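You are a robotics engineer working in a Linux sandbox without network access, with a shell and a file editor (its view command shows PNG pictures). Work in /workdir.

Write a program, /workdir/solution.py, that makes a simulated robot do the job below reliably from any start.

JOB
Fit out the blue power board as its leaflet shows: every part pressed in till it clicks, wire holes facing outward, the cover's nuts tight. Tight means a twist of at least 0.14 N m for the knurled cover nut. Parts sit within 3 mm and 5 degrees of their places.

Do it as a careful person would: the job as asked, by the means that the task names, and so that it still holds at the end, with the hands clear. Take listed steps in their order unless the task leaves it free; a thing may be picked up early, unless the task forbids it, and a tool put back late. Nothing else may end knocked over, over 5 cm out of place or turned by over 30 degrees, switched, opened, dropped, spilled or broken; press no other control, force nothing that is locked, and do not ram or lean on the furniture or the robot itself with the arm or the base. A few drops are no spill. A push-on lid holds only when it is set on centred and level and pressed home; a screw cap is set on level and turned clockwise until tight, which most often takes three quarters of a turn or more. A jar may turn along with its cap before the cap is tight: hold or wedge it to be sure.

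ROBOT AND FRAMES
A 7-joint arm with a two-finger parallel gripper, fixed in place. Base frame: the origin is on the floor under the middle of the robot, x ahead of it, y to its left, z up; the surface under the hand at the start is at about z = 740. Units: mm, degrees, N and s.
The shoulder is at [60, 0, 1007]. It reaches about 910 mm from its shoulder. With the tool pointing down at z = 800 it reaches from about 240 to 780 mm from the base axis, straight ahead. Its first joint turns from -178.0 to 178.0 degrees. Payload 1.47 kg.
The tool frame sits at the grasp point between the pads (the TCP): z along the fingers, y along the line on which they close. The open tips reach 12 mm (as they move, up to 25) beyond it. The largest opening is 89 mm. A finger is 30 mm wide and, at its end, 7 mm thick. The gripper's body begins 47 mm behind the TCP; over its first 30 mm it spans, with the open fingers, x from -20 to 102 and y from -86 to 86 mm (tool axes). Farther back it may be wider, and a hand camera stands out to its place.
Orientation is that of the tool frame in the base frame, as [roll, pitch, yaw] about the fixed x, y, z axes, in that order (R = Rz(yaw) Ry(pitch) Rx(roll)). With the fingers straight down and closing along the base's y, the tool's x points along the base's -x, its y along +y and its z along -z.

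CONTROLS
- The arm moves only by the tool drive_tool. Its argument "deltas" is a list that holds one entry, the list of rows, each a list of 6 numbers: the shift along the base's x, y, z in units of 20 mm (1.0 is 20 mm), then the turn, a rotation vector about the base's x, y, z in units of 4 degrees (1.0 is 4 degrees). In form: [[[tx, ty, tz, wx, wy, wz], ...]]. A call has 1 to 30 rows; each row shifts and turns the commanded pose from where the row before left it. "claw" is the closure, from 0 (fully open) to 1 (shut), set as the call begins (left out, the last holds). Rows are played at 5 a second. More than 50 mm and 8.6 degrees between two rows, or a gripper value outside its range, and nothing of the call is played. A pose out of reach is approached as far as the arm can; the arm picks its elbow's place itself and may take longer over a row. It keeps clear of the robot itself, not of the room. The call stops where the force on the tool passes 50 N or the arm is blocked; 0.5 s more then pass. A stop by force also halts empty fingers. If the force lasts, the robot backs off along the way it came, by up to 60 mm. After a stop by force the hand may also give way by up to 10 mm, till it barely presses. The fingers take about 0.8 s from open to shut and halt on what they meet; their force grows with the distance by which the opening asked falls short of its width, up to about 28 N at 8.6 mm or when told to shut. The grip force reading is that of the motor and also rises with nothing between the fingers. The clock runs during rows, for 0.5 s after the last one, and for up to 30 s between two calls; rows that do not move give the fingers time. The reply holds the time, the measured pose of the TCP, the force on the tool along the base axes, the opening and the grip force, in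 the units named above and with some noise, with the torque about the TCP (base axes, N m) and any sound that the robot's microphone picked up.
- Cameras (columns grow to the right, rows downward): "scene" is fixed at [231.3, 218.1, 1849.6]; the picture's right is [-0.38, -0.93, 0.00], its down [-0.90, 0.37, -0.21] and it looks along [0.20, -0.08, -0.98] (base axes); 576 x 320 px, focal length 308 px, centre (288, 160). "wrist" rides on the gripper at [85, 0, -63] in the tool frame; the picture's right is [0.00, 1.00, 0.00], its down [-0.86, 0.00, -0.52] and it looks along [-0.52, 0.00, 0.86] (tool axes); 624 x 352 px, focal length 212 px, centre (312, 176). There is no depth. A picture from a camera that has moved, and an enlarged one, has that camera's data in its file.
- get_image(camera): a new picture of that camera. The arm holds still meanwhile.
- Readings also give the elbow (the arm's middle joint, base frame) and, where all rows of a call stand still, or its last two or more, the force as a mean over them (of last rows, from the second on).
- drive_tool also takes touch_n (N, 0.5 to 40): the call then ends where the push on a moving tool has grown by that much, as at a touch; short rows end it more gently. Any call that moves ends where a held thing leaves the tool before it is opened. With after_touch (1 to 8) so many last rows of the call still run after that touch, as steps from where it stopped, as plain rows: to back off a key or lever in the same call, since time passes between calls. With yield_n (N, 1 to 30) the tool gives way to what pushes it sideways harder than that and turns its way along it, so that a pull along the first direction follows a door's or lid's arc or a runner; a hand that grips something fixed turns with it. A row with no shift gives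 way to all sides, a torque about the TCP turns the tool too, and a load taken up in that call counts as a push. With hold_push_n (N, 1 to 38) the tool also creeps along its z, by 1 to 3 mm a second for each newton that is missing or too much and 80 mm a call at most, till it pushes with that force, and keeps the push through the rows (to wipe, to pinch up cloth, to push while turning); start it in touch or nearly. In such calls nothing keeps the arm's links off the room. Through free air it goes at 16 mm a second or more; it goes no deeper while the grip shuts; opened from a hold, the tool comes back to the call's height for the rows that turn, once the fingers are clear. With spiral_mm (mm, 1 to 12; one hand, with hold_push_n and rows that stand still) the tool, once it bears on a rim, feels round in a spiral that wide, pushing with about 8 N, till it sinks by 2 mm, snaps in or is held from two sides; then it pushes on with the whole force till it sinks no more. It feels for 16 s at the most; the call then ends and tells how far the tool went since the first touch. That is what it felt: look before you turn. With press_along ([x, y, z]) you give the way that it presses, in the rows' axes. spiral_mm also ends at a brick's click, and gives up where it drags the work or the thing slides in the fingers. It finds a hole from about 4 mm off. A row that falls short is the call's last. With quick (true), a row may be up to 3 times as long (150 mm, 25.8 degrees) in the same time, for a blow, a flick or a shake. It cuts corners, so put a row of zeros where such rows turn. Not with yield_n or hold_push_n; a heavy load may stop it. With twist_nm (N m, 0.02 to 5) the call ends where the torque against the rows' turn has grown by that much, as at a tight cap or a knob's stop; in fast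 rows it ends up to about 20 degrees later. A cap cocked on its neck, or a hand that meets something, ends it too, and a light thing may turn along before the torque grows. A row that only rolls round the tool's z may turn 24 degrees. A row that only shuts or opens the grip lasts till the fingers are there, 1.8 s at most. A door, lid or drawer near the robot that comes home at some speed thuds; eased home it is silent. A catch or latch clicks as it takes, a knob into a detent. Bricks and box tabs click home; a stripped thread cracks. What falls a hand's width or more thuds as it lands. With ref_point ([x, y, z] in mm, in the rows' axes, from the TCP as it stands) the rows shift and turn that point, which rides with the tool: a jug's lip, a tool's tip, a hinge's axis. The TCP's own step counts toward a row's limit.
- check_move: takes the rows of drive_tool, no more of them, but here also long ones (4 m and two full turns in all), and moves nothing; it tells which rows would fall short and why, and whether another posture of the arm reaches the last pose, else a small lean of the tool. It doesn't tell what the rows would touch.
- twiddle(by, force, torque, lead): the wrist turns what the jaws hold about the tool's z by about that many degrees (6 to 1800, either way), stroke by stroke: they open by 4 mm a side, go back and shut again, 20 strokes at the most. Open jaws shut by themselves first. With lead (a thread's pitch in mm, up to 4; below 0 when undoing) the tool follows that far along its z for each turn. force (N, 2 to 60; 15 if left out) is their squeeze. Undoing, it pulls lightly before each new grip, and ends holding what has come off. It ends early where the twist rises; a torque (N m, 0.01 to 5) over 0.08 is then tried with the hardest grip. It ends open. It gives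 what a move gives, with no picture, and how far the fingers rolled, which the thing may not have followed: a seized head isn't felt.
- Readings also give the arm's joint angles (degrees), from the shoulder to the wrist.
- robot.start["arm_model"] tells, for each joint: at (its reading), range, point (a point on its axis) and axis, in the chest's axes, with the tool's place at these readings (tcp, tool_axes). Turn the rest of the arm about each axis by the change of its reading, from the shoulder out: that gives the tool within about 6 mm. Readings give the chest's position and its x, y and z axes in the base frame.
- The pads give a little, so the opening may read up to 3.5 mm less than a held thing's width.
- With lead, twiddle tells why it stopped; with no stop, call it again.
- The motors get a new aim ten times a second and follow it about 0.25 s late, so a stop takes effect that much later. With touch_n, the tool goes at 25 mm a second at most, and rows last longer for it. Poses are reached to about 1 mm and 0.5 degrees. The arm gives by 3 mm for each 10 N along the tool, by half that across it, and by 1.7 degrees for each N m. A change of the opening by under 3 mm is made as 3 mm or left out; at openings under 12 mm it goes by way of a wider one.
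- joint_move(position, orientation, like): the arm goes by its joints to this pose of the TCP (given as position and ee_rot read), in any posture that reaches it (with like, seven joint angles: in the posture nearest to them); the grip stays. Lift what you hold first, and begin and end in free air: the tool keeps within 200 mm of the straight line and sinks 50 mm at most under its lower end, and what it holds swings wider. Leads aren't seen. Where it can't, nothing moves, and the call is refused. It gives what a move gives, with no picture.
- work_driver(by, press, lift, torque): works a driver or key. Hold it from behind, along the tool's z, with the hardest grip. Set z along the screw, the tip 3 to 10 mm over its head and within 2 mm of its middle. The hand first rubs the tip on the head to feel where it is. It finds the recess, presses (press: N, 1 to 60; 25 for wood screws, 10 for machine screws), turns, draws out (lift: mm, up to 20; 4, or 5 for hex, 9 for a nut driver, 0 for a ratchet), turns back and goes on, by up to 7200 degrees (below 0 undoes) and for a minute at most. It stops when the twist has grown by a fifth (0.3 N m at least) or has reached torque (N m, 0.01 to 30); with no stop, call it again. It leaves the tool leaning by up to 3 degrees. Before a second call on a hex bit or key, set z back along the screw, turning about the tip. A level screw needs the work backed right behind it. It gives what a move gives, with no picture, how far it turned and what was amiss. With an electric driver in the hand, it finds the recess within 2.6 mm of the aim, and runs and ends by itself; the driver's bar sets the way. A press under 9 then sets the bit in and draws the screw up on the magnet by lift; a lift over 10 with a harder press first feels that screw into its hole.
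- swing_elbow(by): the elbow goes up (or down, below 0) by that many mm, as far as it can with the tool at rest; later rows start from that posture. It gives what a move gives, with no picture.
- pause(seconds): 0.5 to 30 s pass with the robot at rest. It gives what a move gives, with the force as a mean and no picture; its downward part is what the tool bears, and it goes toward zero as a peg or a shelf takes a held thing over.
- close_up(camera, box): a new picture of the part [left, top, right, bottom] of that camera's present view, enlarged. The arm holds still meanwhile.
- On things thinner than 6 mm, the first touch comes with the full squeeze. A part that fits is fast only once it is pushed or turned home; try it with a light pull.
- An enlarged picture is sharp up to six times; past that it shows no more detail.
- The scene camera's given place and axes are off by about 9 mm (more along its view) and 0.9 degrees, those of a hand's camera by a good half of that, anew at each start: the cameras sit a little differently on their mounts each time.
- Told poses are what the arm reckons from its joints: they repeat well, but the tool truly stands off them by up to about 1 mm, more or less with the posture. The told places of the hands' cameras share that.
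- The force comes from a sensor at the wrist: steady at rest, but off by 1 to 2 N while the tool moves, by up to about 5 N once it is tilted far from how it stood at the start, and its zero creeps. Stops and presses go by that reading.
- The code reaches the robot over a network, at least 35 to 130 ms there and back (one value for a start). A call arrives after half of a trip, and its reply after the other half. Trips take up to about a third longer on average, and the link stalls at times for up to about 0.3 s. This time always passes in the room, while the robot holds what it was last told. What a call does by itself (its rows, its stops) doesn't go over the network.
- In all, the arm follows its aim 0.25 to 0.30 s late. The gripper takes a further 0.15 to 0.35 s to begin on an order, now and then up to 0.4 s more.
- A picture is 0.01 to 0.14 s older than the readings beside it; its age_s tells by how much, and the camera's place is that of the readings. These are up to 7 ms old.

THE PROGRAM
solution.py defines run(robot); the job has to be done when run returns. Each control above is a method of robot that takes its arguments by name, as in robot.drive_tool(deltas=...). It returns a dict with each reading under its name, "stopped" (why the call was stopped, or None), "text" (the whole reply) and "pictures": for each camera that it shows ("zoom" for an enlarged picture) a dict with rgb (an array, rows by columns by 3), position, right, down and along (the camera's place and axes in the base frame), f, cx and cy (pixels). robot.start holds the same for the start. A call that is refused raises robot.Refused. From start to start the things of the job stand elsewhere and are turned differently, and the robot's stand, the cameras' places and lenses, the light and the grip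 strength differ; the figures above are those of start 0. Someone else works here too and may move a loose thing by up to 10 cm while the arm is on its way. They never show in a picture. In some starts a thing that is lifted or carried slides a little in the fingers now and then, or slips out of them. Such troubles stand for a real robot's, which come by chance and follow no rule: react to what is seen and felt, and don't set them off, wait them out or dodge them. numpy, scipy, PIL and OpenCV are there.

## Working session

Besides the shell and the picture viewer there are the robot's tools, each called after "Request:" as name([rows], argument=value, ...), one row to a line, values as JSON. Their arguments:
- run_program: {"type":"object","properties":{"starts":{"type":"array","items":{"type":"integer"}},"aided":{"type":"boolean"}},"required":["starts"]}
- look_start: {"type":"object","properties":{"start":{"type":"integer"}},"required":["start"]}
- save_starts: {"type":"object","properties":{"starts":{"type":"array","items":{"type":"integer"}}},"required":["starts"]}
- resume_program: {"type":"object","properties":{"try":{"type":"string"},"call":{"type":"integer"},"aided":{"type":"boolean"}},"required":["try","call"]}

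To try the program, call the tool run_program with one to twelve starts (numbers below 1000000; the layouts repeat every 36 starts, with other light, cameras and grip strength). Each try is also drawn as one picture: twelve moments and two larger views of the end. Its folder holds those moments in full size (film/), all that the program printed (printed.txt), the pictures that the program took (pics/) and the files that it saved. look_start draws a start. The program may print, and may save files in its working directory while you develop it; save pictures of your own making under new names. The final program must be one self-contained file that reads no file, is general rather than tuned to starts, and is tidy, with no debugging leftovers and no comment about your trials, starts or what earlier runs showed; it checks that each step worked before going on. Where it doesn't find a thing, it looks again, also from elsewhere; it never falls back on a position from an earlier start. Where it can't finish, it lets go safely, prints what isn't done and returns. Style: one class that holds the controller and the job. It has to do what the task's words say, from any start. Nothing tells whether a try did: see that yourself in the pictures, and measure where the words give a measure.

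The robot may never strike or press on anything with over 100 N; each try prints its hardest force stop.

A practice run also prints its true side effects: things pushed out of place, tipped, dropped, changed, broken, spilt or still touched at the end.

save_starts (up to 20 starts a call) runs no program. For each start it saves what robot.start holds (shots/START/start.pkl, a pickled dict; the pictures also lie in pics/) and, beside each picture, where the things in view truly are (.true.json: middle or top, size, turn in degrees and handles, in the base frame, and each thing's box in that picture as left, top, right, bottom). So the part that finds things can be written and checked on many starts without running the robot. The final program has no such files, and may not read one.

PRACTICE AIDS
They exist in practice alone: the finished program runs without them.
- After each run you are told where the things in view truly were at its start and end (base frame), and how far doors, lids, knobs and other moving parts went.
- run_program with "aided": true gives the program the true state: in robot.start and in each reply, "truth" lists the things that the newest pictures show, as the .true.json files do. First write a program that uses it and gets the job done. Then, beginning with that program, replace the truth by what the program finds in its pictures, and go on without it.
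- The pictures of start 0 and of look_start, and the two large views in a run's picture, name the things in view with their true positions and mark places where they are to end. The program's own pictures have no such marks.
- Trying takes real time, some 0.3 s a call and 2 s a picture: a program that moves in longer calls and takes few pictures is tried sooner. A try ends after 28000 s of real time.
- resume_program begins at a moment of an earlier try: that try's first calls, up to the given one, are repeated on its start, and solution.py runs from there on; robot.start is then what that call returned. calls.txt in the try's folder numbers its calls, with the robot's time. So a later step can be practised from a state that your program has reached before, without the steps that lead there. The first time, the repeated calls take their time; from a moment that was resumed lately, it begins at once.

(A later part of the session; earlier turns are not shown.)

```bash
cd /workdir; wc -l dev/src/* dev/*.py; cat dev/src/a_geom* dev/src/b_shape* dev/src/c_models*
```

```text
    79 dev/src/a_geom.py
   126 dev/src/b_shape.py
   195 dev/src/c_models.py
   155 dev/src/d_view.py
   102 dev/src/d_w_colour.py
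   208 dev/src/e_search.py
   103 dev/src/f_arm.py
   219 dev/src/g_world.py
    97 dev/src/g_x_match.py
   395 dev/src/h_plan.py
   566 dev/src/m_control.py
    50 dev/ba0.py
    37 dev/ba1.py
    48 dev/base0.py
     5 dev/build.py
     9 dev/cr.py
   113 dev/debug.py
    10 dev/ed.py
     9 dev/exp1.py
    20 dev/exp2.py
   116 dev/exp_base.py
    30 dev/fit_board.py
    28 dev/fit_fing.py
    54 dev/fit_parts.py
    29 dev/fit_trays.py
  2245 dev/lib.py
     5 dev/mo.py
    16 dev/mont.py
    13 dev/ortho.py
    19 dev/p.py
     7 dev/q.py
    16 dev/rs.py
     6 dev/show.py
    23 dev/sim.py
    25 dev/t.py
    67 dev/tools.py
  5245 total
"""Fits out the blue power board: fuses, cover, nuts, relays, buzzer, module and terminals."""
from functools import lru_cache
from types import SimpleNamespace as Record

import cv2
import numpy as np
from scipy import ndimage
from scipy.optimize import linear_sum_assignment
from scipy.spatial.transform import Rotation

# ---------------------------------------------------------------- poses (4 x 4, mm and degrees)

X, Y, Z = np.eye(3)


def turn(vector):
    """The rotation matrix of a rotation vector, or of several."""
    return Rotation.from_rotvec(vector, degrees=True).as_matrix()


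def turn_vector(matrix):
    return Rotation.from_matrix(matrix).as_rotvec(degrees=True)


def pose(position=(0, 0, 0), rotation=None):
    position = np.asarray(position, float)
    rotation = np.eye(3) if rotation is None else np.asarray(rotation)
    out = np.zeros(np.broadcast_shapes(position.shape[:-1], rotation.shape[:-2]) + (4, 4))
    out[..., :3, :3], out[..., :3, 3], out[..., 3, 3] = rotation, position, 1
    return out


def flat_pose(x, y, z, yaw):
    return pose((x, y, z), turn(Z * yaw))


def inverse(frame):
    return np.linalg.inv(frame)


def carry(frame, points):
    """Points of a frame, or of several frames, in the outer frame."""
    points = np.asarray(points, float)
    shift = frame[..., None, :3, 3] if frame.ndim > 2 and points.ndim > 1 else frame[..., :3, 3]
    if points.ndim == 1:
        return frame[..., :3, :3] @ points + shift
    return points @ np.swapaxes(frame[..., :3, :3], -1, -2) + shift


def shifted(frame, shift):
    return pose(frame[..., :3, 3] + shift, frame[..., :3, :3])


def unit(vector):
    return vector / np.maximum(np.linalg.norm(vector, axis=-1, keepdims=True), 1e-9)


def length(vector):
    return np.linalg.norm(vector, axis=-1)


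def angle_between(a, b):
    return np.degrees(np.arccos(np.clip(np.sum(unit(a) * unit(b), -1), -1, 1)))


def yaw_of(frame):
    return np.degrees(np.arctan2(frame[..., 1, 0], frame[..., 0, 0]))


def gap(a, b):
    """How far apart two poses are: mm and degrees."""
    return length(a[:3, 3] - b[:3, 3]), length(turn_vector(a[:3, :3] @ b[:3, :3].T))


def aligning(a, b):
    """The smallest rotation that takes direction a to direction b."""
    return turn(unit(np.cross(a, b)) * angle_between(a, b))


# ---------------------------------------------------------------- shapes
# A shape is a list of sample points on its edges and of the boxes that fill it. A row of edge
# samples holds: point, tangent, the two faces' normals, fillet radius, kind, length stood for.

CREASE, LIMB, MARK, PIN = range(4)


def edge(a, b, n1, n2, step, kind=CREASE, fillet=0.0):
    a, b = np.asarray(a, float), np.asarray(b, float)
    count = max(1, int(round(length(b - a) / step + 0.013)))
    points = a + (b - a) * ((np.arange(count) + 0.5) / count)[:, None]
    rest = np.r_[unit(b - a), n1, n2, fillet, kind, length(b - a) / count]
    return np.c_[points, np.tile(rest, (count, 1))]


def box_edges(low, high, step, fillet=0.0, floor=True, corner=0.0):
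    """The edges of a box; without the floor's if it grows out of something."""
    ends = np.array([low, high], float) + np.array([[fillet], [-fillet]])
    rows = []
    for along in range(3):
        i, j = (along + 1) % 3, (along + 2) % 3
        for si in (0, 1):
            for sj in (0, 1):
                if along == 2 and corner or not floor and (i == 2 and not si or j == 2 and not sj):
                    continue
                a, b = ends[0].copy(), ends[1].copy()
                a[i] = b[i] = ends[si, i]
                a[j] = b[j] = ends[sj, j]
                a[along] += corner
                b[along] -= corner
                rows.append(edge(a, b, np.eye(3)[i] * (2 * si - 1), np.eye(3)[j] * (2 * sj - 1),
                                 step, CREASE, fillet))
    return np.vstack(rows)


def outline(corners, normal, step, kind=MARK, closed=True):
    """A line drawn on a face, or the rim of a thin blade, which shows from both sides."""
    corners, normal = np.asarray(corners, float), np.asarray(normal, float)
    pairs = list(zip(corners, np.roll(corners, -1, 0)))[:None if closed else -1]
    other = -normal if kind == PIN else normal
    return np.vstack([edge(a, b, normal, other, step, kind) for a, b in pairs])


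def rectangle(x, y, z, wide, deep, step):
    signs = np.array([(-1, -1), (1, -1), (1, 1), (-1, 1)]) / 2
    return outline([(x + a * wide, y + b * deep, z) for a, b in signs], Z, step)


def circle(x, y, z, radius, step, normal=Z, rim=False, fillet=0.0):
    count = max(8, int(round(2 * np.pi * round(radius) / step)))
    a = np.arange(count) * 2 * np.pi / count
    out = np.c_[np.cos(a), np.sin(a), np.zeros(count)]
    face = np.tile(normal, (count, 1))
    points = np.array([x, y, z]) + out * (radius - fillet) - face * fillet
    rest = np.tile([fillet, CREASE if rim else MARK, 2 * np.pi * radius / count], (count, 1))
    return np.c_[points, np.cross(Z, out), face, out if rim else face, rest]


def cylinder_edges(x, y, z0, z1, radius, step, fillet=0.0, floor=True):
    rows = [circle(x, y, z1, radius, step, Z, True, fillet)]
    if floor:
        rows.append(circle(x, y, z0, radius, step, -Z, True, fillet))
    for a in np.arange(0, 360, 15):
        at = np.array([x, y, 0]) + turn(Z * a)[:, 0] * radius
        rows.append(edge(at + Z * (z0 + fillet), at + Z * (z1 - fillet), turn(Z * (a - 7.5))[:, 0],
                         turn(Z * (a + 7.5))[:, 0], step, LIMB))
    return np.vstack(rows)


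def block(x, y, z0, z1, wide, deep):
    return [(x - wide / 2, y - deep / 2, z0), (x + wide / 2, y + deep / 2, z1)]


def disc_blocks(x, y, z0, z1, radius):
    """Boxes that together nearly fill a cylinder."""
    return [block(x, y, z0, z1, 2 * radius * np.cos(a), 2 * radius * np.sin(a))
            for a in np.radians([20, 45, 70])]


def box_points(box, step):
    """Points on the faces of a box."""
    low, high = np.asarray(box, float)
    lines = [np.linspace(a, b, max(2, int(np.ceil((b - a) / step)) + 1)) for a, b in zip(low, high)]
    points = np.stack(np.meshgrid(*lines), -1).reshape(-1, 3)
    return points[((points == low) | (points == high)).any(1)]


def make_shape(rows, boxes, **extra):
    rows = np.vstack(rows)
    return Record(points=rows[:, :3], tangent=rows[:, 3:6], n1=rows[:, 6:9], n2=rows[:, 9:12],
                  fillet=rows[:, 12], kind=rows[:, 13].astype(int), span=rows[:, 14],
                  boxes=np.array(boxes, float).reshape(-1, 2, 3), **extra)


def hidden(points, eye, boxes, shrink=0.25):
    """Which points lie behind or in one of the boxes, seen from the eye."""
    if not len(boxes) or not len(points):
        return np.zeros(len(points), bool)
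    ray = (eye - points).astype(np.float32)
    ray[np.abs(ray) < 1e-6] = 1e-6
    near = np.zeros((len(points), len(boxes)), np.float32)
    far = np.ones_like(near)
    for k in range(3):
        a = (boxes[:, 0, k] + shrink - points[:, k, None]).astype(np.float32) / ray[:, k, None]
        b = (boxes[:, 1, k] - shrink - points[:, k, None]).astype(np.float32) / ray[:, k, None]
        near, far = np.maximum(near, np.minimum(a, b)), np.minimum(far, np.maximum(a, b))
    return (near < far).any(1)


def seen_edges(shape, eye):
    """The edge samples that show from the eye (shape's frame): index, point, is it a contour."""
    ray = unit(eye - shape.points)
    f1, f2 = np.sum(shape.n1 * ray, 1), np.sum(shape.n2 * ray, 1)
    contour = f1 * f2 <= 0
    shown = np.maximum(f1, f2) > np.where(shape.kind == MARK, 0.2, 0)
    shown &= (contour | (shape.kind != LIMB)) & (np.abs(np.sum(shape.tangent * ray, 1)) < 0.96)
    index = np.flatnonzero(shown)
    middle = unit(shape.n1[index] + shape.n2[index])
    side = unit(np.cross(ray[index], shape.tangent[index]))
    side *= np.sign(np.sum(side * middle, 1))[:, None]
    fillet = shape.fillet[index, None]
    points = shape.points[index] + np.where(contour[index, None], side, middle) * fillet
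    clear = ~hidden(shape.points[index] + (shape.n1[index] + shape.n2[index]) * fillet, eye, shape.boxes)
    return index[clear], points[clear], contour[index[clear]]


# ---------------------------------------------------------------- the kit
# The board's frame lies on the table under its middle, with x along the rows as the leaflet shows
# them and y toward the relays. A part's frame is in the middle of its body's underside, and has
# the board's axes once the part is fitted.

TABLE = 740.0
FUSE_SEATS = [(-86 + 24 * k, 0, 17.0) for k in range(6)]
RELAY_SEATS = [(-98 + 46 * k, 47, 21.1) for k in range(4)]
BUZZER_SEAT, MODULE_SEAT = (100, -8, 16.6), (94, 42, 17.3)
TERMINAL_SEATS = {6: (-90, -48, 16.2), 2: (-45, -48, 16.2), 4: (-2, -48, 16.2), 3: (42, -48, 16.2),
                  5: (90, -48, 16.2)}
STUDS, STUD_TOP, SHOULDER, COVER_REST = (-113, 61), 50.0, 33.6, 21.6
POCKETS = {3: (-52, -35), 2: (0, -35), 4: (52, -35), 6: (-42, 12), 5: (42, 12)}
TRAY_TOP, POCKET_TOP = 6.0, 15.0


def solid_shape(solids, rows, step, extra=(), **more):
    """A shape of boxes, each with the options of its edges, and of further edges and boxes."""
    edges = [box_edges(*box, step, **options) for box, options in solids]
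    return make_shape(edges + rows, [box for box, _ in solids] + list(extra), **more)


def board_shape():
    solids = [(block(0, 0, 0, 6, 256, 146), dict(corner=7, fillet=0.5)),
              (block(0, 0, 6, 7.6, 246, 136), dict(corner=2, floor=False))]
    sockets = [(seat, 30) for seat in RELAY_SEATS] + [(seat, 21) for seat in FUSE_SEATS]
    for (x, y, z), wide in sockets + [(MODULE_SEAT, 38), (BUZZER_SEAT, 21.7)]:
        solids.append((block(x, y, 7.6, z, wide, wide), dict(fillet=0.3)))
    rows = [rectangle(x, y + side, z, 1.7, 6.0, 3) for x, y, z in FUSE_SEATS for side in (-4.6, 4.6)]
    for poles, (x, y, z) in TERMINAL_SEATS.items():
        solids.append((block(x, y, 7.6, z, 5.08 * poles + 7.3, 12.4), {}))
        rows.append(rectangle(x, y, z, 5.08 * poles + 3.5, 8.6, 3))
    rows += [cylinder_edges(x, 0, SHOULDER, STUD_TOP, 2.5, 3, 0.8, False) for x in STUDS]
    rows += [circle(x, y, 9.2, 2.9, 2) for x in (-117, 117) for y in (-62, 62)]
    posts = [box for x in STUDS for box in disc_blocks(x, 0, 7.6, SHOULDER, 4.7) + disc_blocks(x, 0, 7, STUD_TOP, 2.5)]
    colours = {1: "blue", **{len(solids) - 1 - k: "green" for k in range(len(TERMINAL_SEATS))}}
    return solid_shape(solids, rows, 3, posts, size=(256, 146), plate=solid_shape(solids[:1], [], 4), nests=[],
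                       colours=colours)


def tray_shape(size, nests, pegs=()):
    solids = [(block(0, 0, 0, TRAY_TOP, *size), dict(corner=7, fillet=0.5))]
    solids += [(block(x, y, TRAY_TOP, z, wide + 7.2, deep + 7.2), dict(floor=False)) for x, y, z, wide, deep in nests]
    solids += [(block(x, y, TRAY_TOP, 9.5, 3.4, 3.4), dict(floor=False)) for x, y in pegs]
    return solid_shape(solids, [rectangle(*nest, 3) for nest in nests], 3, size=size,
                       plate=solid_shape(solids[:1], [], 4), nests=nests)


def box_corners(box):
    return np.array([(x, y, z) for x in np.array(box)[:, 0] for y in np.array(box)[:, 1] for z in np.array(box)[:, 2]], float)


def part_shape(solids, rows, step, extra=(), body=None, hulls=None, alike=360, blades=(), metal=None, radial=False):
    """A part. Its body is what the jaws take, its hulls have its colour and its blades the metal's.
    It looks the same when turned about its z by alike degrees; if radial, its body is round."""
    shape = solid_shape(solids, rows + list(blades), step, extra, alike=alike, metal=metal, radial=radial,
                        blades=[samples[:, :3] for samples in blades])
    shape.body = np.array(body or solids[0][0], float)
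    shape.hulls = hulls or [box_corners(shape.body)]
    shape.corners = np.vstack([box_corners(box) for box in shape.boxes])
    shape.middle = (shape.corners.min(0) + shape.corners.max(0)) / 2
    shape.core = 0.6 * box_corners(shape.body) + 0.4 * shape.body.mean(0)
    shape.radius = length(shape.corners - shape.middle).max()
    shape.pins = -shape.corners[:, 2].min()
    return shape


def drum(z0, z1, radius):
    return [np.vstack([circle(0, 0, z, radius, 4)[:, :3] for z in (z0, z1)])]


def blade(x, y, along, wide, long, tip, taper):
    bends = [(-wide, 0), (-wide, taper - long), (-tip, -long), (tip, -long), (wide, taper - long), (wide, 0)]
    return outline([(x, y, 0) + along * a / 2 + Z * z for a, z in bends], np.cross(along, Z), 1.5, PIN, False)


def fuse_shape():
    solids = [(block(0, 0, 0, 10, 4.3, 18.5), dict(fillet=0.3)), (block(0, 0, 10, 12.3, 5.6, 19.1), dict(fillet=0.3))]
    blades = [blade(0, y, Y, 5.1, 6.6, 3.2, 1.6) for y in (-4.7, 4.7)]
    return part_shape(solids, [], 1.5, [block(0, 0, -6.6, 0, 0.45, 14.5)], block(0, 0, 0, 12.3, 5, 19), alike=180,
                      blades=blades, metal="grey")


def relay_shape():
    spots = [(-8.5, 0, Y), (8.5, 0, Y), (0, 8, X), (0, -8, Y)]
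    return part_shape([(block(0, 0, 0, 25, 28, 28), dict(fillet=1.1))], [rectangle(0, -10.15, 25, 22, 3.2, 1.5)], 2,
                      [block(0, -1.4, -11, -10.6, 18, 20)], metal="brass",
                      blades=[blade(x, y, way, 6.5, 11, 4.5, 1.3) for x, y, way in spots])


def terminal_shape(poles):
    long = 3.8 + 5.08 * poles
    solids = [(block(0, 0, 0, 14, long, 15), dict(fillet=0.7)), (block(0, 2, -6.6, 0, long - 1.8, 7.1), {})]
    tip = outline([(a * (long / 2 - 1.9), 2 + b * 2.55, -7.9) for a, b in ((-1, -1), (1, -1), (1, 1), (-1, 1))], -Z, 1.5)
    holes = [outline([(x - 1.5, -7.5, 4), (x + 1.5, -7.5, 4), (x + 1.5, -7.5, 8.6), (x - 1.5, -7.5, 8.6)], -Y, 1.5)
             for x in 5.08 * (np.arange(poles) - (poles - 1) / 2)]
    return part_shape(solids, [tip] + holes, 1.5, [block(0, 2, -7.9, -6.6, long - 3.8, 5.1)],
                      hulls=[box_corners(solids[0][0]), box_corners(block(0, 2, -7.6, 0, long - 2, 6.9))])


def module_shape():
    fins = [(block(4.69 * k, 3.55, 10.2, 22.15, 1.5, 32.7), dict(floor=False)) for k in range(-4, 5)]
    pins = [cylinder_edges(x, y, -5.9, 0, 1, 1.5) for x, y in ((-12, 12), (-12, -12), (12, 5), (12, -5))]
    return part_shape([(block(0, 0, 0, 10.2, 40, 40), dict(fillet=0.85))] + fins, pins, 2.5,
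                      [block(0, 0, -5.9, -5.5, 26, 26)], block(0, 0, 0, 22.15, 40, 40))


def buzzer_shape():
    rows = [cylinder_edges(0, 0, 0, 15, 11.9, 2, 0.9), circle(0, 0, 15, 2, 1.5)]
    rows += [cylinder_edges(x, 0, -6, 0, 0.8, 1.5) for x in (-6, 6)]
    return part_shape([], rows, 2, disc_blocks(0, 0, 0, 15, 11.9) + [block(0, 0, -6, -5.6, 13.6, 1.6)],
                      block(0, 0, 0, 15, 23.8, 23.8), drum(0, 15, 11.8), 180, radial=True)


def nut_shape():
    rows = [cylinder_edges(0, 0, 3.4, 12.4, 11.06, 2), circle(0, 0, 12.4, 2.5, 1.5), circle(0, 0, 0, 2.5, 1.5, -Z),
            cylinder_edges(0, 0, 0, 3.4, 5.5, 2)]
    return part_shape([], rows, 2, disc_blocks(0, 0, 3.4, 12.4, 11.06) + disc_blocks(0, 0, 0, 3.4, 5.5),
                      block(0, 0, 3.4, 12.4, 22, 22), drum(3.4, 12.4, 11.06), 10, radial=True)


def cover_shape():
    rim = outline([(-97, -17, 15), (97, -17, 15), (97, 17, 15), (-97, 17, 15)], Z, 3, PIN)
    holes = [circle(x, 0, 15, 3, 1) for x in (-87, 87)]
    shape = part_shape([], [rim] + holes, 3, [block(0, 0, 0, 15, 194, 34)], block(0, 0, 0, 15, 194, 34), alike=180)
    shape.kind[:] = MARK
    return shape


BOARD = board_shape()
SMALL_TRAY = tray_shape((170, 216), [(-60 + 24 * k, -82, 13.6, 1.7, 15.8) for k in range(6)]
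                        + [(x, y, POCKET_TOP, 2.7 + 5.08 * poles, 7.8) for poles, (x, y) in POCKETS.items()],
                        [(-30, 72), (30, 72)])
RELAY_TRAY = tray_shape((152, 200), [(x, y, 18, 22.6, 24.5) for x in (-38, 38) for y in (-70, -5)]
                        + [(-38, 62.5, 13.5, 28, 28), (38, 62.5, 13.5, 15.8, 3.6)])
FUSE, RELAY, MODULE, BUZZER, NUT, COVER = (fuse_shape(), relay_shape(), module_shape(), buzzer_shape(), nut_shape(),
                                           cover_shape())
TERMINALS = {poles: terminal_shape(poles) for poles in TERMINAL_SEATS}


def job_parts():
    """The leaflet's steps, each a list of parts with their seats on the board."""
    def part(name, shape, colour, seat):
        return Record(name=name, shape=shape, colour=colour, seat=pose(seat), frame=None, fitted=False,
                      refuted=[], failed=[], aims=[], rounds=0)

    fuses = zip(("purple", "orange", "brown", "red", "blue", "yellow"), FUSE_SEATS)
    relays = zip(("black", "grey", "yellow", "teal"), RELAY_SEATS)
    return [[part(f"{colour} fuse", FUSE, colour, seat) for colour, seat in fuses],
            [part("cover", COVER, None, (np.mean(STUDS), 0, COVER_REST))],
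            [part(f"{side} nut", NUT, "brass", (x, 0, COVER_REST + 15)) for side, x in zip(("left", "right"), STUDS)],
            [part(f"{colour} relay", RELAY, colour, seat) for colour, seat in relays],
            [part("buzzer", BUZZER, "black", BUZZER_SEAT), part("module", MODULE, "grey", MODULE_SEAT)],
            [part(f"{poles} pole terminal", TERMINALS[poles], "green", seat) for poles, seat in TERMINAL_SEATS.items()]]


# ---------------------------------------------------------------- the hand, in the tool's frame

def tip_of(opening):
    """How far the fingertips reach beyond the TCP; they move on an arc."""
    return np.sqrt(55 ** 2 - (opening / 2 - 9) ** 2) - 29.9


@lru_cache(maxsize=256)
def hand_boxes(opening):
    half, tip = opening / 2, tip_of(opening)
    side = [(15.7, half, half + 7, tip - 40, tip), (10.5, half + 7, half + 13, tip - 40, tip - 10.5),
            (18, half + 2, half + 20, tip - 55, tip - 38), (18, min(half, 14), half + 36, -77, tip - 54)]
    boxes = [[(-x, min(s * a, s * b), z0), (x, max(s * a, s * b), z1)] for x, a, b, z0, z1 in side for s in (-1, 1)]
    return np.array(boxes + [[(-20, -52, -77), (20, 52, -50)]])


HAND_REAR = [[(45, -24, -105), (104, 24, -48)], [(-38, -52, -150), (38, 52, -77)], [(-42, -42, -250), (42, 42, -150)]]


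@lru_cache(maxsize=256)
def hand_points(opening):
    """Points all over the fingers, and over the rest of the hand with the camera and the flange."""
    boxes = list(hand_boxes(opening)) + HAND_REAR
    tips = np.vstack([box_points(box, 2.4) for box in boxes[:4]])
    rest = np.vstack([box_points(box, 7 if k < 5 else 12) for k, box in enumerate(boxes[4:])])
    return tips[(tips[:, 2] > tips[:, 2].max() - 22) | (np.arange(len(tips)) % 3 == 0)], rest


def finger_shape(opening):
    """Those edges of the fingers that stand out against what lies behind them."""
    half, tip, rows = opening / 2, tip_of(opening), []
    for s in (-1, 1):
        rows += [edge((-14.6, s * half, tip - 32), (-14.6, s * half, tip - 5), -X, -s * Y, 1.5),
                 edge((-11, s * half, tip - 0.6), (11, s * half, tip - 0.6), Z, -s * Y, 1.5),
                 edge((15.7, s * (half + 6.9), tip - 9), (15.7, s * (half + 6.9), tip - 4), X, s * Y, 1),
                 edge((14.7, s * (half + 2.5), tip - 0.4), (14.7, s * (half + 5.5), tip - 0.4), X, Z, 1)]
    return make_shape(rows, [])
```

```bash
cd /workdir; cat dev/src/m_control*
```

```text
# ---------------------------------------------------------------- the robot at work

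WIDEST = 88.8  # the jaws' largest opening
CRUISE = 75    # how high above the table the hand travels
TIGHT = 0.2    # the twist that the nuts are given, in N m
GO_ON = False
ROUNDS = 12    # how often a part is gone for


class Trouble(Exception):
    """A step didn't work out; it may be tried again."""


class BoardFitter:
    """The controller and the job."""

    def __init__(self, robot):
        self.robot = robot
        self.arm = arm_record(robot.start)
        self.hold = None
        self.note(robot.start)
        self.lens = robot.start["pictures"]["wrist"]
        self.mount = self.told = inverse(self.tool) @ camera_pose(self.lens)
        self.mount_quality, self.cast, self.first_views = 0.0, None, []
        self.fixtures = [Record(name=name, shape=shape, colour=None, frame=None) for name, shape in
                         (("board", BOARD), ("small tray", SMALL_TRAY), ("relay tray", RELAY_TRAY))]
        self.board, self.steps = self.fixtures[0], job_parts()
        self.parts = [part for step in self.steps for part in step]
        self.foreign, self.stale = np.zeros((EXTENT / 4).astype(int), np.float32), True

    def things(self, *absent):
        """The known things on the table."""
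        return [thing for thing in self.fixtures + self.parts
                if thing.frame is not None and not any(thing is other for other in absent)]

    def scene(self, *absent):
        """What the planners need to know."""
        return Record(arm=self.arm, joints=self.joints, fixtures=self.fixtures,
                      terrain=make_terrain(self.things(*absent), self.foreign))

    # ------------------------------------------------------------ moving

    def note(self, reply):
        self.reply = reply
        self.tool = pose(reply["position"], Rotation.from_euler("xyz", reply["ee_rot"], degrees=True).as_matrix())
        self.joints = np.array(reply["joint angles"], float)
        self.opening = float(reply["grip_width"])
        self.force = np.array(reply.get("mean force", reply["wrist_force"]), float)
        if self.hold and self.opening < max(1.5, self.hold.width - 8):
            self.hold, self.stale = None, True
            raise Trouble("it slipped out of the fingers")
        return reply

    def play(self, rows, **options):
        """Plays rows given in mm and degrees."""
        rows = np.array(rows, float).reshape(-1, 6) / (20, 20, 20, 4, 4, 4)
        return self.note(self.robot.drive_tool(deltas=[rows.tolist()], **options))

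    def line(self, target, pace=30.0, rest=0, **options):
        """Goes straight to a pose, by pace mm a row at most; tells whether it got through."""
        way = np.r_[target[:3, 3] - self.tool[:3, 3], turn_vector(target[:3, :3] @ self.tool[:3, :3].T)]
        count = int(max(1, np.ceil(length(way[:3]) / pace), np.ceil(length(way[3:]) / 7)))
        rows = [way / count] * count + [np.zeros(6)] * rest
        for first in range(0, len(rows), 30):
            if self.play(rows[first:first + 30], **options)["stopped"]:
                return False
        return True

    def shift(self, way, pace=30.0, **options):
        return self.line(shifted(self.tool, way), pace, **options)

    def settle(self, target, within=0.35, tries=4):
        """Makes up for what the arm falls short of a pose close by."""
        for _ in range(tries):
            off, turned = gap(self.tool, target)
            if off < within and turned < 0.5:
                break
            self.line(target, 10)

    def grip(self, opening):
        if abs(opening - self.opening) > 1.5:
            self.play(np.zeros((4, 6)), claw=float(np.clip(1 - opening / WIDEST, 0, 1)))

    def let_go(self, play):
        """Opens the jaws by so much; the part that they held is then where they had it."""
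        hold, self.hold = self.hold, None
        hold.part.frame = self.tool @ hold.frame
        self.grip(max(hold.width + play, 13))

    def touch(self, target, force, pace=2.0):
        """Goes toward a pose; if it meets something, it eases off till it hardly presses and says so."""
        if self.line(target, pace, touch_n=force):
            return False
        self.play(np.zeros((3, 6)))
        self.play([np.r_[0, 0, 0.3 * max(0, self.force[2]) + 0.4, 0, 0, 0], np.zeros(6), np.zeros(6)])
        return True

    def push(self, height, rim, limit):
        """Presses down in steps, giving way to the sides, till a click, the limit of force, or until
        height() says that it is down. Above the height rim it presses gently. Tells whether it clicked."""
        first, sent, clicked = self.tool[:3, 3], np.zeros(3), False
        for _ in range(24):
            step = np.r_[0.2 * self.force[:2] * (self.force[2] > 2), -1.9]
            clicked = "heard: snap" in self.play([np.r_[step, 0, 0, 0], np.zeros(6), np.zeros(6)])["text"]
            sent += step
            if clicked or height() < -2.5 or self.force[2] > (limit if height() < rim else min(limit, 13)):
                break
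        unwound = 0.9 * (self.tool[:3, 3] - first - sent)
        return "heard: snap" in self.play([np.r_[unwound, 0, 0, 0], np.zeros(6), np.zeros(6)])["text"] or clicked

    def swing(self, target, joints):
        """Goes to a pose by the joints; where that is refused, along the same curve in rows."""
        angles = Rotation.from_matrix(target[:3, :3]).as_euler("xyz", degrees=True)
        try:
            self.note(self.robot.joint_move(position=target[:3, 3].tolist(), orientation=angles.tolist(),
                                            like=joints.tolist()))
        except self.robot.Refused:
            curve = forward(self.arm, np.linspace(self.joints, joints, int(np.abs(joints - self.joints).max() / 2) + 3))[0]
            curve[0], curve[-1] = self.tool, target
            rows = np.c_[np.diff(curve[:, :3, 3], axis=0),
                         turn_vector(curve[1:, :3, :3] @ np.swapaxes(curve[:-1, :3, :3], 1, 2))]
            for first in range(0, len(rows), 30):
                if self.play(rows[first:first + 30])["stopped"]:
                    break
        if self.reply["stopped"] or gap(self.tool, target)[0] > 25:
            self.stale = True
            raise Trouble("the arm was stopped on its way")

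    def load(self):
        """The corners of what the hand holds, in the tool's frame."""
        return carry(self.hold.frame, self.hold.part.shape.corners) if self.hold else np.zeros((0, 3))

    def rise(self, scene):
        """Takes the hand up and out into the open."""
        for stop in way_out(scene, self.tool, self.opening, self.load(), CRUISE):
            if gap(self.tool, stop)[0] > 4:
                self.line(stop)

    def travel(self, target):
        """Goes to a pose over everything that is in the way, and comes down to it with care."""
        scene = self.scene()
        self.rise(scene)
        scene.joints = self.joints
        above, outside = way_out(scene, target, self.opening, self.load(), CRUISE)
        route = route_to(scene, outside, self.opening, self.load())
        for joints in route:
            self.swing(outside if joints is route[-1] else forward(self.arm, joints[None])[0][0], joints)
        if gap(outside, above)[0] > 1:
            self.line(above)
        if gap(above, target)[0] > 1 and not self.line(target, 5, touch_n=7):
            self.stale = True
            raise Trouble("the hand met something on its way down")

    # ------------------------------------------------------------ seeing

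    def picture(self, point=None, zoom=1.0):
        """A view of the hand camera, enlarged about a point."""
        if zoom <= 1:
            picture = self.robot.get_image(camera="wrist")["pictures"]["wrist"]
        else:
            size = np.array(self.lens["rgb"].shape[1::-1])
            local = carry(inverse(self.tool @ self.mount), point)
            middle = local[:2] / local[2] * self.lens["f"] + (self.lens["cx"], self.lens["cy"])
            span = np.round(size / zoom)
            corner = np.clip(np.round(middle - span / 2), 0, size - span)
            box = [int(value) for value in (*corner, *(corner + span))]
            picture = self.robot.close_up(camera="wrist", box=box)["pictures"]["zoom"]
        return make_view(picture, self.opening, self.tool, self.mount)


    def look(self, point, radius, *absent):
        """A view of what lies within radius of a point, with the known things marked in it."""
        depth = carry(inverse(self.tool @ self.mount), point)[2]
        view = self.picture(point, min(6, self.lens["cy"] * depth / self.lens["f"] / radius))
        return add_backdrop(add_colours(view, *self.cast), self.things(*absent))

    def look_around(self, point, size, radius, distance, *absent):
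        """Views of a thing of about this size from three sides."""
        self.rise(self.scene())
        self.grip(WIDEST)
        views = []
        for tool in viewpoints(self.scene(*absent), self.mount, point, size, distance, 3):
            self.travel(tool)
            views.append(self.look(point, radius, *absent))
        if not views:
            raise Trouble("there is no place to look from")
        return views

    def calibrate(self, tool):
        """Finds the camera's true place on the hand, from how it sees the fingers."""
        self.travel(tool)
        views = []
        for opening in (16, 50, WIDEST):
            self.grip(opening)
            views.append(self.picture(carry(self.tool, Z * 10), 2.2 if opening > 60 else 3.5))
        mount, quality = fit_mount(views, self.told)
        if quality > self.mount_quality:
            self.mount, self.mount_quality = mount, quality

    def survey(self, aside=0):
        """Looks over the whole table, and finds the board, the trays, the parts and what else is there."""
        if self.cast is None:
            self.calibrate(pose((520, 0, TABLE + 160), DOWN))
        self.rise(self.scene())
        self.grip(WIDEST)
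        views = []
        for eye, point, yaw in survey_stations(aside):
            self.travel(viewing_pose(self.mount, eye, point, yaw))
            views.append(self.picture(point, 2))
        self.cast = self.cast or colour_cast(views)
        shifted_fixtures = self.find_fixtures([add_colours(view, *self.cast) for view in views])
        self.find_parts(views, [] if aside else self.first_views)
        if not self.first_views and self.mount_quality < 0.92:
            spot = free_spots(self.scene())[0][0]
            self.calibrate(pose(spot + turn(Z * bearing_of(spot)) @ (85, 0, 105), hand_down(bearing_of(spot))))
        self.first_views = self.first_views or views
        for fixture in shifted_fixtures:
            self.measure_fixture(fixture)
        self.stale = False

    def find_fixtures(self, views):
        """Finds the board and the trays; returns those that aren't where they were."""
        filled, news = mosaic(views, lambda view: ~view.bare, 4, TABLE + 6)[0][..., 0], []
        for fixture in self.fixtures:
            frame = find_fixture(views, filled, 4, fixture.shape)
            if frame is not None and (fixture.frame is None or not same_place(fixture, frame)):
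                self.put_fixture(fixture, frame)
                news.append(fixture)
        if self.board.frame is None:
            raise Trouble("the board isn't to be seen")
        return news

    def put_fixture(self, fixture, frame):
        fixture.frame = frame
        for part in self.parts:
            if part.fitted:
                part.frame = self.board.frame @ part.seat

    def measure_fixture(self, fixture):
        """The exact pose of the board or a tray, and which way round it lies."""
        views = self.look_around(fixture.frame[:3, 3] + Z * 25, 30, 125, 260, fixture)
        fits = [fit_fixture(views, fixture.shape, fixture.frame @ flat_pose(0, 0, 0, yaw)) for yaw in (0, 180)]
        frame, share = max(fits, key=lambda fit: fit[1])
        if share < 0.3:
            raise Trouble(f"the {fixture.name} isn't where it was seen")
        self.put_fixture(fixture, flat_pose(*frame[:2, 3], TABLE, yaw_of(frame)))

    def find_parts(self, views, older):
        """Keeps the loose parts that are where they were, and looks for the others, first where the
        views differ from older ones. Then it maps what else is there."""
        def mark_known():
            for view in views:
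                add_backdrop(view, [thing for thing in self.things() if thing.shape is not COVER or thing.fitted])

        loose = [part for part in self.parts if not part.fitted and part.shape is not COVER]
        last = [part.frame for part in loose]
        for part in loose:
            part.frame = None
        mark_known()
        for part, frame in zip(loose, last):
            if frame is not None and still_there(views, part, frame):
                part.frame = frame
        mark_known()
        big = bulky(carve(views))
        usual, flat = big | footprint([self.board], 0), np.zeros(big.shape)
        passes = [(signs_of, 0.85, usual, flat), (signs_of, 0.33, usual, flat), (signs_of, 0.33, big, flat),
                  (signs_of, 0.3, ndimage.binary_erosion(big, iterations=5), flat)]
        for view, old in zip(views, older):
            add_changes(view, old)
        if older:
            passes.insert(0, (new_signs_of, 0.2, flat > 0, self.scene().terrain.wide))
        for options in passes:
            missing = [part for part in loose if part.frame is None]
            if missing:
                take_stock(views, missing, [part for part in self.parts if part.frame is not None], *options)
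                mark_known()
        for part in self.parts:
            if part.shape is COVER and not part.fitted:
                part.frame = find_cover(views)
            if part.frame is None:
                part.refuted = []
        self.foreign = strangers(carve(views), self.things())

    def lose(self, part, why):
        """Gives up what was known of a part's place."""
        part.refuted.append(carry(part.frame, part.shape.middle))
        part.frame, self.stale = None, True
        raise Trouble(why)

    def inspect(self, part):
        """Finds a loose part's exact pose from close by, and makes sure that it is the right one."""
        shape, middle = part.shape, carry(part.frame, part.shape.middle)
        if shape is COVER:
            found = match_cover(self.look_around(middle, 20, 115, 240, part), part.frame)
        else:
            views = self.look_around(middle, shape.radius, shape.radius + 20, 185, part)
            found = match_closely(views, part, middle)
        if found is None:
            self.lose(part, "it isn't where it was seen")
        if shape is not COVER:
            twin, found = true_identity(views, part, found, [other for other in self.parts if not other.fitted])
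            if twin is not part:
                part.frame, twin.frame = twin.frame, found.frame
                raise Trouble(f"that is the {twin.name}")
        lowest = carry(found.frame, shape.corners)[:, 2].min() - TABLE
        near = length(table_grid(4, 0)[..., :2] - middle[:2]) < shape.radius + 25
        if lowest > 8 and not footprint(self.things(part), 0)[cells(near, middle)]:
            self.foreign[near & (self.foreign < 40)] = lowest
        part.frame = on_support(shape, found.frame, self.scene(part).terrain)

    def see_hold(self, *views):
        """Finds how the held part sits in the fingers; it may have slid."""
        hold = self.hold
        frame, share = match_held(views, hold.part.shape, hold.frame)
        if share > 0.22:
            hold.frame = frame
        for view in views:
            view.screens.append((view.tool @ hold.frame, hold.part.shape.boxes))
        return share > 0.22

    def look_at_hold(self):
        shape, frame = self.hold.part.shape, self.tool @ self.hold.frame
        if shape is COVER:
            return self.see_hold(*[self.look(carry(frame, (x, 0, 10)), 22) for x in (-87, 87)])
        return self.see_hold(self.look(carry(frame, shape.middle), shape.radius + 8))

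    def see_board(self, view):
        """The board's pose as the arm meets it in this posture."""
        frame, _ = fit_shape([view], BOARD, self.board.frame, (3, 2, 1.5, 1, 0.7, 0.5), (3, 3, 0.3, 0.2, 0.2, 1.5))
        if edge_support([view], BOARD, frame)[1] < 0.27 or gap(frame, self.board.frame)[0] > 6:
            self.stale = True
            raise Trouble("the board isn't where it was")
        frame = flat_pose(*frame[:3, 3], yaw_of(frame))
        if gap(frame, self.board.frame)[0] > 2:
            self.put_fixture(self.board, flat_pose(*frame[:2, 3], TABLE, yaw_of(frame)))
        return frame

    # ------------------------------------------------------------ handling

    def pick(self, part, grasp):
        """Takes a part, after a last look at it, and lifts it."""
        self.grip(grasp.opening)
        self.travel(shifted(grasp.tool, grasp.up * 40))
        middle = carry(part.frame, part.shape.middle)
        change = last_change(self.look(middle, part.shape.radius + 12, part), part)
        if change is None:
            part.failed.append(grasp.tool)
            raise Trouble("it doesn't look as it did")
        target, part.frame = change @ grasp.tool, change @ part.frame
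        self.line(shifted(target, grasp.up * 24), 8, touch_n=6)
        self.settle(shifted(target, grasp.up * 24))
        tight = hand_room(self.scene(part).terrain, grasp.tool, (grasp.width,)) < 1.5
        self.touch(shifted(target, grasp.up * (-0.8 if tight else 0)), 2.5)
        if (self.tool[:3, 3] - target[:3, 3]) @ grasp.up < 2.5:
            self.grip(0)
        if abs(self.opening - grasp.width + 0.5) > (2.6 if grasp.width > 8 else 2.2):
            part.failed.append(grasp.tool)
            self.grip(grasp.opening)
            self.shift(grasp.up * 40)
            raise Trouble("the jaws didn't get it")
        frame = inverse(self.tool) @ target @ grasp.held
        frame[1, 3] = grasp.held[1, 3]
        self.hold, part.frame = Record(part=part, frame=frame, width=self.opening), None
        self.shift(grasp.up * 10, 5)
        self.shift(grasp.up * 35, 18)
        self.look_at_hold()

    def put_down(self):
        """Sets the held part down, as near to upright as this hold allows."""
        hold, scene = self.hold, self.scene()
        shape = hold.part.shape
        ways = sorted(resting_ways(shape, hold.frame[None], hold.width), key=lambda way: way[2][0] + 20 * ~way[3][0])
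        for purpose, up in [way[:2] for way in ways] + [(FETCH, -hold.frame[2, :3])]:
            pocket = purpose == STAND and shape is FUSE
            frame = pocket_for(scene, hold.frame, hold.width) if pocket else place_for(scene, shape, hold.frame, hold.width, up)
            if frame is not None:
                break
        else:
            raise Trouble("there is no room to put it down")
        hold.part.aims.append(purpose)
        self.travel(shifted(frame, Z * 22) @ inverse(hold.frame))
        self.look_at_hold()
        target = frame @ inverse(hold.frame)
        self.line(shifted(target, Z * 12), 5)
        self.settle(shifted(target, Z * 12))
        self.touch(shifted(target, Z * -1.5), 1.5, 1.5)
        self.let_go(10)
        self.shift(Z * 35, 12)

    def hover(self, seat, height):
        """Brings the held part over its seat, and returns the seat as the camera sees it from there."""
        hold = self.hold
        seat = inverse(self.board.frame) @ seat
        self.travel(shifted(self.board.frame @ seat, Z * height) @ inverse(hold.frame))
        if hold.part.shape is COVER:
            self.look_at_hold()
            view = self.look(carry(self.board.frame, seat[:3, 3]), 95, self.board)
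            view.screens.append((self.tool @ hold.frame, COVER.boxes))
        else:
            view = self.look(carry(self.board.frame, seat[:3, 3]) + Z * (height - 3), 34, self.board)
            self.see_hold(view)
        seat = self.see_board(view) @ seat
        if not fitting(hold.part.shape, hold.frame, hold.width):
            raise Trouble("it has turned in the fingers")
        return seat

    def lower_onto(self, seat, clear, rim, limit):
        """Lowers the held part from a clear height to its seat, and feels about for the way in if it
        doesn't get below the height rim. Tells whether it clicked."""
        def height():
            return (self.tool @ self.hold.frame)[2, 3] - seat[2, 3]

        tries = [(0, 0, 0), (1.8, 0, 0), (-1.8, 0, 0), (0, 1.6, 0), (0, -1.6, 0), (3.4, 0, 0), (-3.4, 0, 0)]
        if self.hold.part.shape is BUZZER:
            tries[1:1] = [(0, 0, 14), (0, 0, -14)]
        for aside, across, yaw in tries:
            start = shifted(seat @ flat_pose(0, 0, clear, yaw), self.tool[:3, :2] @ (aside, across)) @ inverse(self.hold.frame)
            self.line(start, 3)
            self.settle(start, 0.4, 3)
            self.touch(shifted(start, Z * -(clear + 1)), 2.5)
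            clicked = self.push(height, rim, limit)
            if clicked or height() < rim:
                return clicked
            self.shift(Z * (clear + 1 - height()), 4)
            self.look_at_hold()
            if not fitting(self.hold.part.shape, self.hold.frame, self.hold.width):
                break
        raise Trouble("it doesn't go in")

    def seated_pose(self, part, seat):
        """A part's pose against its seat, seen from where the hand is, or None if it isn't there."""
        view = self.look(carry(seat, part.shape.body.mean(0)), part.shape.radius + 10, part)
        return match_seated(view, part.shape, seat)

    def press_in(self, part, seat):
        """Presses the held part into its socket till it clicks."""
        shape = part.shape
        seat = self.hover(seat, shape.pins + 9)
        clicked = self.lower_onto(seat, shape.pins + 3.5, shape.pins - 0.6, 30)
        self.let_go(6)
        self.shift(Z * (shape.body[1, 2] + 18), 12)
        if not clicked:
            self.press_home(part, seat)

    def press_home(self, part, seat):
        """Gives a part that stands in its socket the last push, with the shut fingertips."""
        off = self.seated_pose(part, seat)
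        if off is None or off[2, 3] > part.shape.pins - 1:
            raise Trouble("it doesn't stand in its socket")
        self.grip(0)
        top = pose(carry(seat, Z * (part.shape.body[1, 2] + tip_of(0))), hand_down(yaw_of(self.tool)))
        self.line(shifted(top, Z * (off[2, 3] + 4)), 8)
        self.settle(shifted(top, Z * (off[2, 3] + 4)))
        self.touch(top, 2.5)
        clicked = self.push(lambda: self.tool[2, 3] - top[2, 3], 99, 38)
        self.shift(Z * 25, 12)
        self.grip(45)
        if not clicked:
            off = self.seated_pose(part, seat)
            if off is None or off[2, 3] > 0.8:
                raise Trouble("it hasn't clicked home")

    def put_on_cover(self, part, seat):
        """Lowers the held cover over the studs."""
        seat = self.hover(seat, STUD_TOP - COVER_REST - 7)
        self.lower_onto(seat, STUD_TOP - COVER_REST - 10, 1.8, 5)
        self.let_go(8)
        self.shift(Z * 35, 12)

    def screw_on(self, part, seat):
        """Slips the held nut onto its stud and turns it till it is tight."""
        seat = self.hover(seat, STUD_TOP - seat[2, 3] + TABLE + 7)
        self.lower_onto(seat, STUD_TOP - COVER_REST - 15 + 2.5, 9, 7)
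        self.let_go(9)
        start = pose(seat[:3, 3] + Z * (5 + tip_of(22)), hand_down(yaw_of(self.tool)))
        tight = 0
        for _ in range(9):
            self.line(start, 3)
            self.settle(start, 0.3)
            stopped = self.note(self.robot.twiddle(by=1440, force=15, torque=TIGHT, lead=0.8))["stopped"]
            tight = tight + 1 if "rose to the torque" in (stopped or "") else 0
            if tight == 2:
                break
        self.shift(Z * 35, 12)
        off = self.seated_pose(part, seat)
        if tight < 2 or off is None or off[2, 3] > 1.8:
            raise Trouble("it isn't tight on the cover")

    # ------------------------------------------------------------ the job

    def make_room(self, part):
        """Moves aside a loose neighbour that keeps the jaws from a part."""
        near = sorted((other for other in self.things(part) if hasattr(other, "seat") and not other.fitted),
                      key=lambda other: gap(other.frame, part.frame)[0])
        for other in near[:3]:
            if gap(other.frame, part.frame)[0] < 130 and choose_grasp(self.scene(part, other), part):
                self.inspect(other)
                grasp = choose_grasp(self.scene(other), other, False)
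                if grasp:
                    self.pick(other, grasp)
                    return self.put_down()
        raise Trouble("the jaws can't get at it")

    def advance(self, part):
        """Takes a part and fits it or, if it doesn't lie right for that, sets it down better.
        Tells whether it is fitted."""
        for aside in (0, 9, -9):
            if self.stale or part.frame is None:
                self.survey(aside)
        if part.frame is None:
            part.rounds += ROUNDS // 2
            raise Trouble("it isn't to be seen")
        self.inspect(part)
        for seat in seats_of(part, self.board) if part.shape.pins else []:
            off = inverse(seat) @ part.frame
            if length(off[:2, 3]) < 2.5 and off[2, 3] < part.shape.pins - 1.5 and gap(seat, part.frame)[1] < 8:
                self.grip(45)
                self.travel(pose(carry(seat, Z * 60), hand_down(yaw_of(seat) + 90)))
                self.press_home(part, seat)
                return True
        ready = part.shape is not BUZZER or leaning(part.frame) or part.rounds > 5
        grasp = choose_grasp(self.scene(part), part, ready)
        if grasp is None:
            self.make_room(part)
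            return False
        self.pick(part, grasp)
        seat = seat_for(self.scene(), part, self.hold.frame, self.hold.width) if ready else None
        if seat is None:
            self.put_down()
            return False
        (self.put_on_cover if part.shape is COVER else self.screw_on if part.shape is NUT else self.press_in)(part, seat)
        return True

    def free_hand(self):
        """Puts down whatever the hand holds, and takes the hand up."""
        for _ in range(3):
            try:
                self.rise(self.scene())
                if self.hold:
                    self.put_down()
                    self.rise(self.scene())
                return
            except (Trouble, self.robot.Refused) as trouble:
                print(f"While freeing the hand: {trouble}")

    def fit_out(self):
        """Works through the leaflet's steps in their order."""
        for step in self.steps:
            while waiting := [part for part in step if not part.fitted and part.rounds < ROUNDS]:
                part = min(waiting, key=lambda part: len(part.failed) // 2)
                part.rounds += 1
                try:
                    if self.advance(part):
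                        part.fitted, part.frame = True, self.board.frame @ part.seat
                except (Trouble, self.robot.Refused) as trouble:
                    print(f"{part.name}: {trouble}")
                    self.free_hand()
            if not all(part.fitted for part in step) and not GO_ON:
                break
        self.free_hand()
        left = [part.name for part in self.parts if not part.fitted]
        print("Not fitted: " + ", ".join(left) if left else "The board is fitted out.")


def run(robot):
    BoardFitter(robot).fit_out()
```

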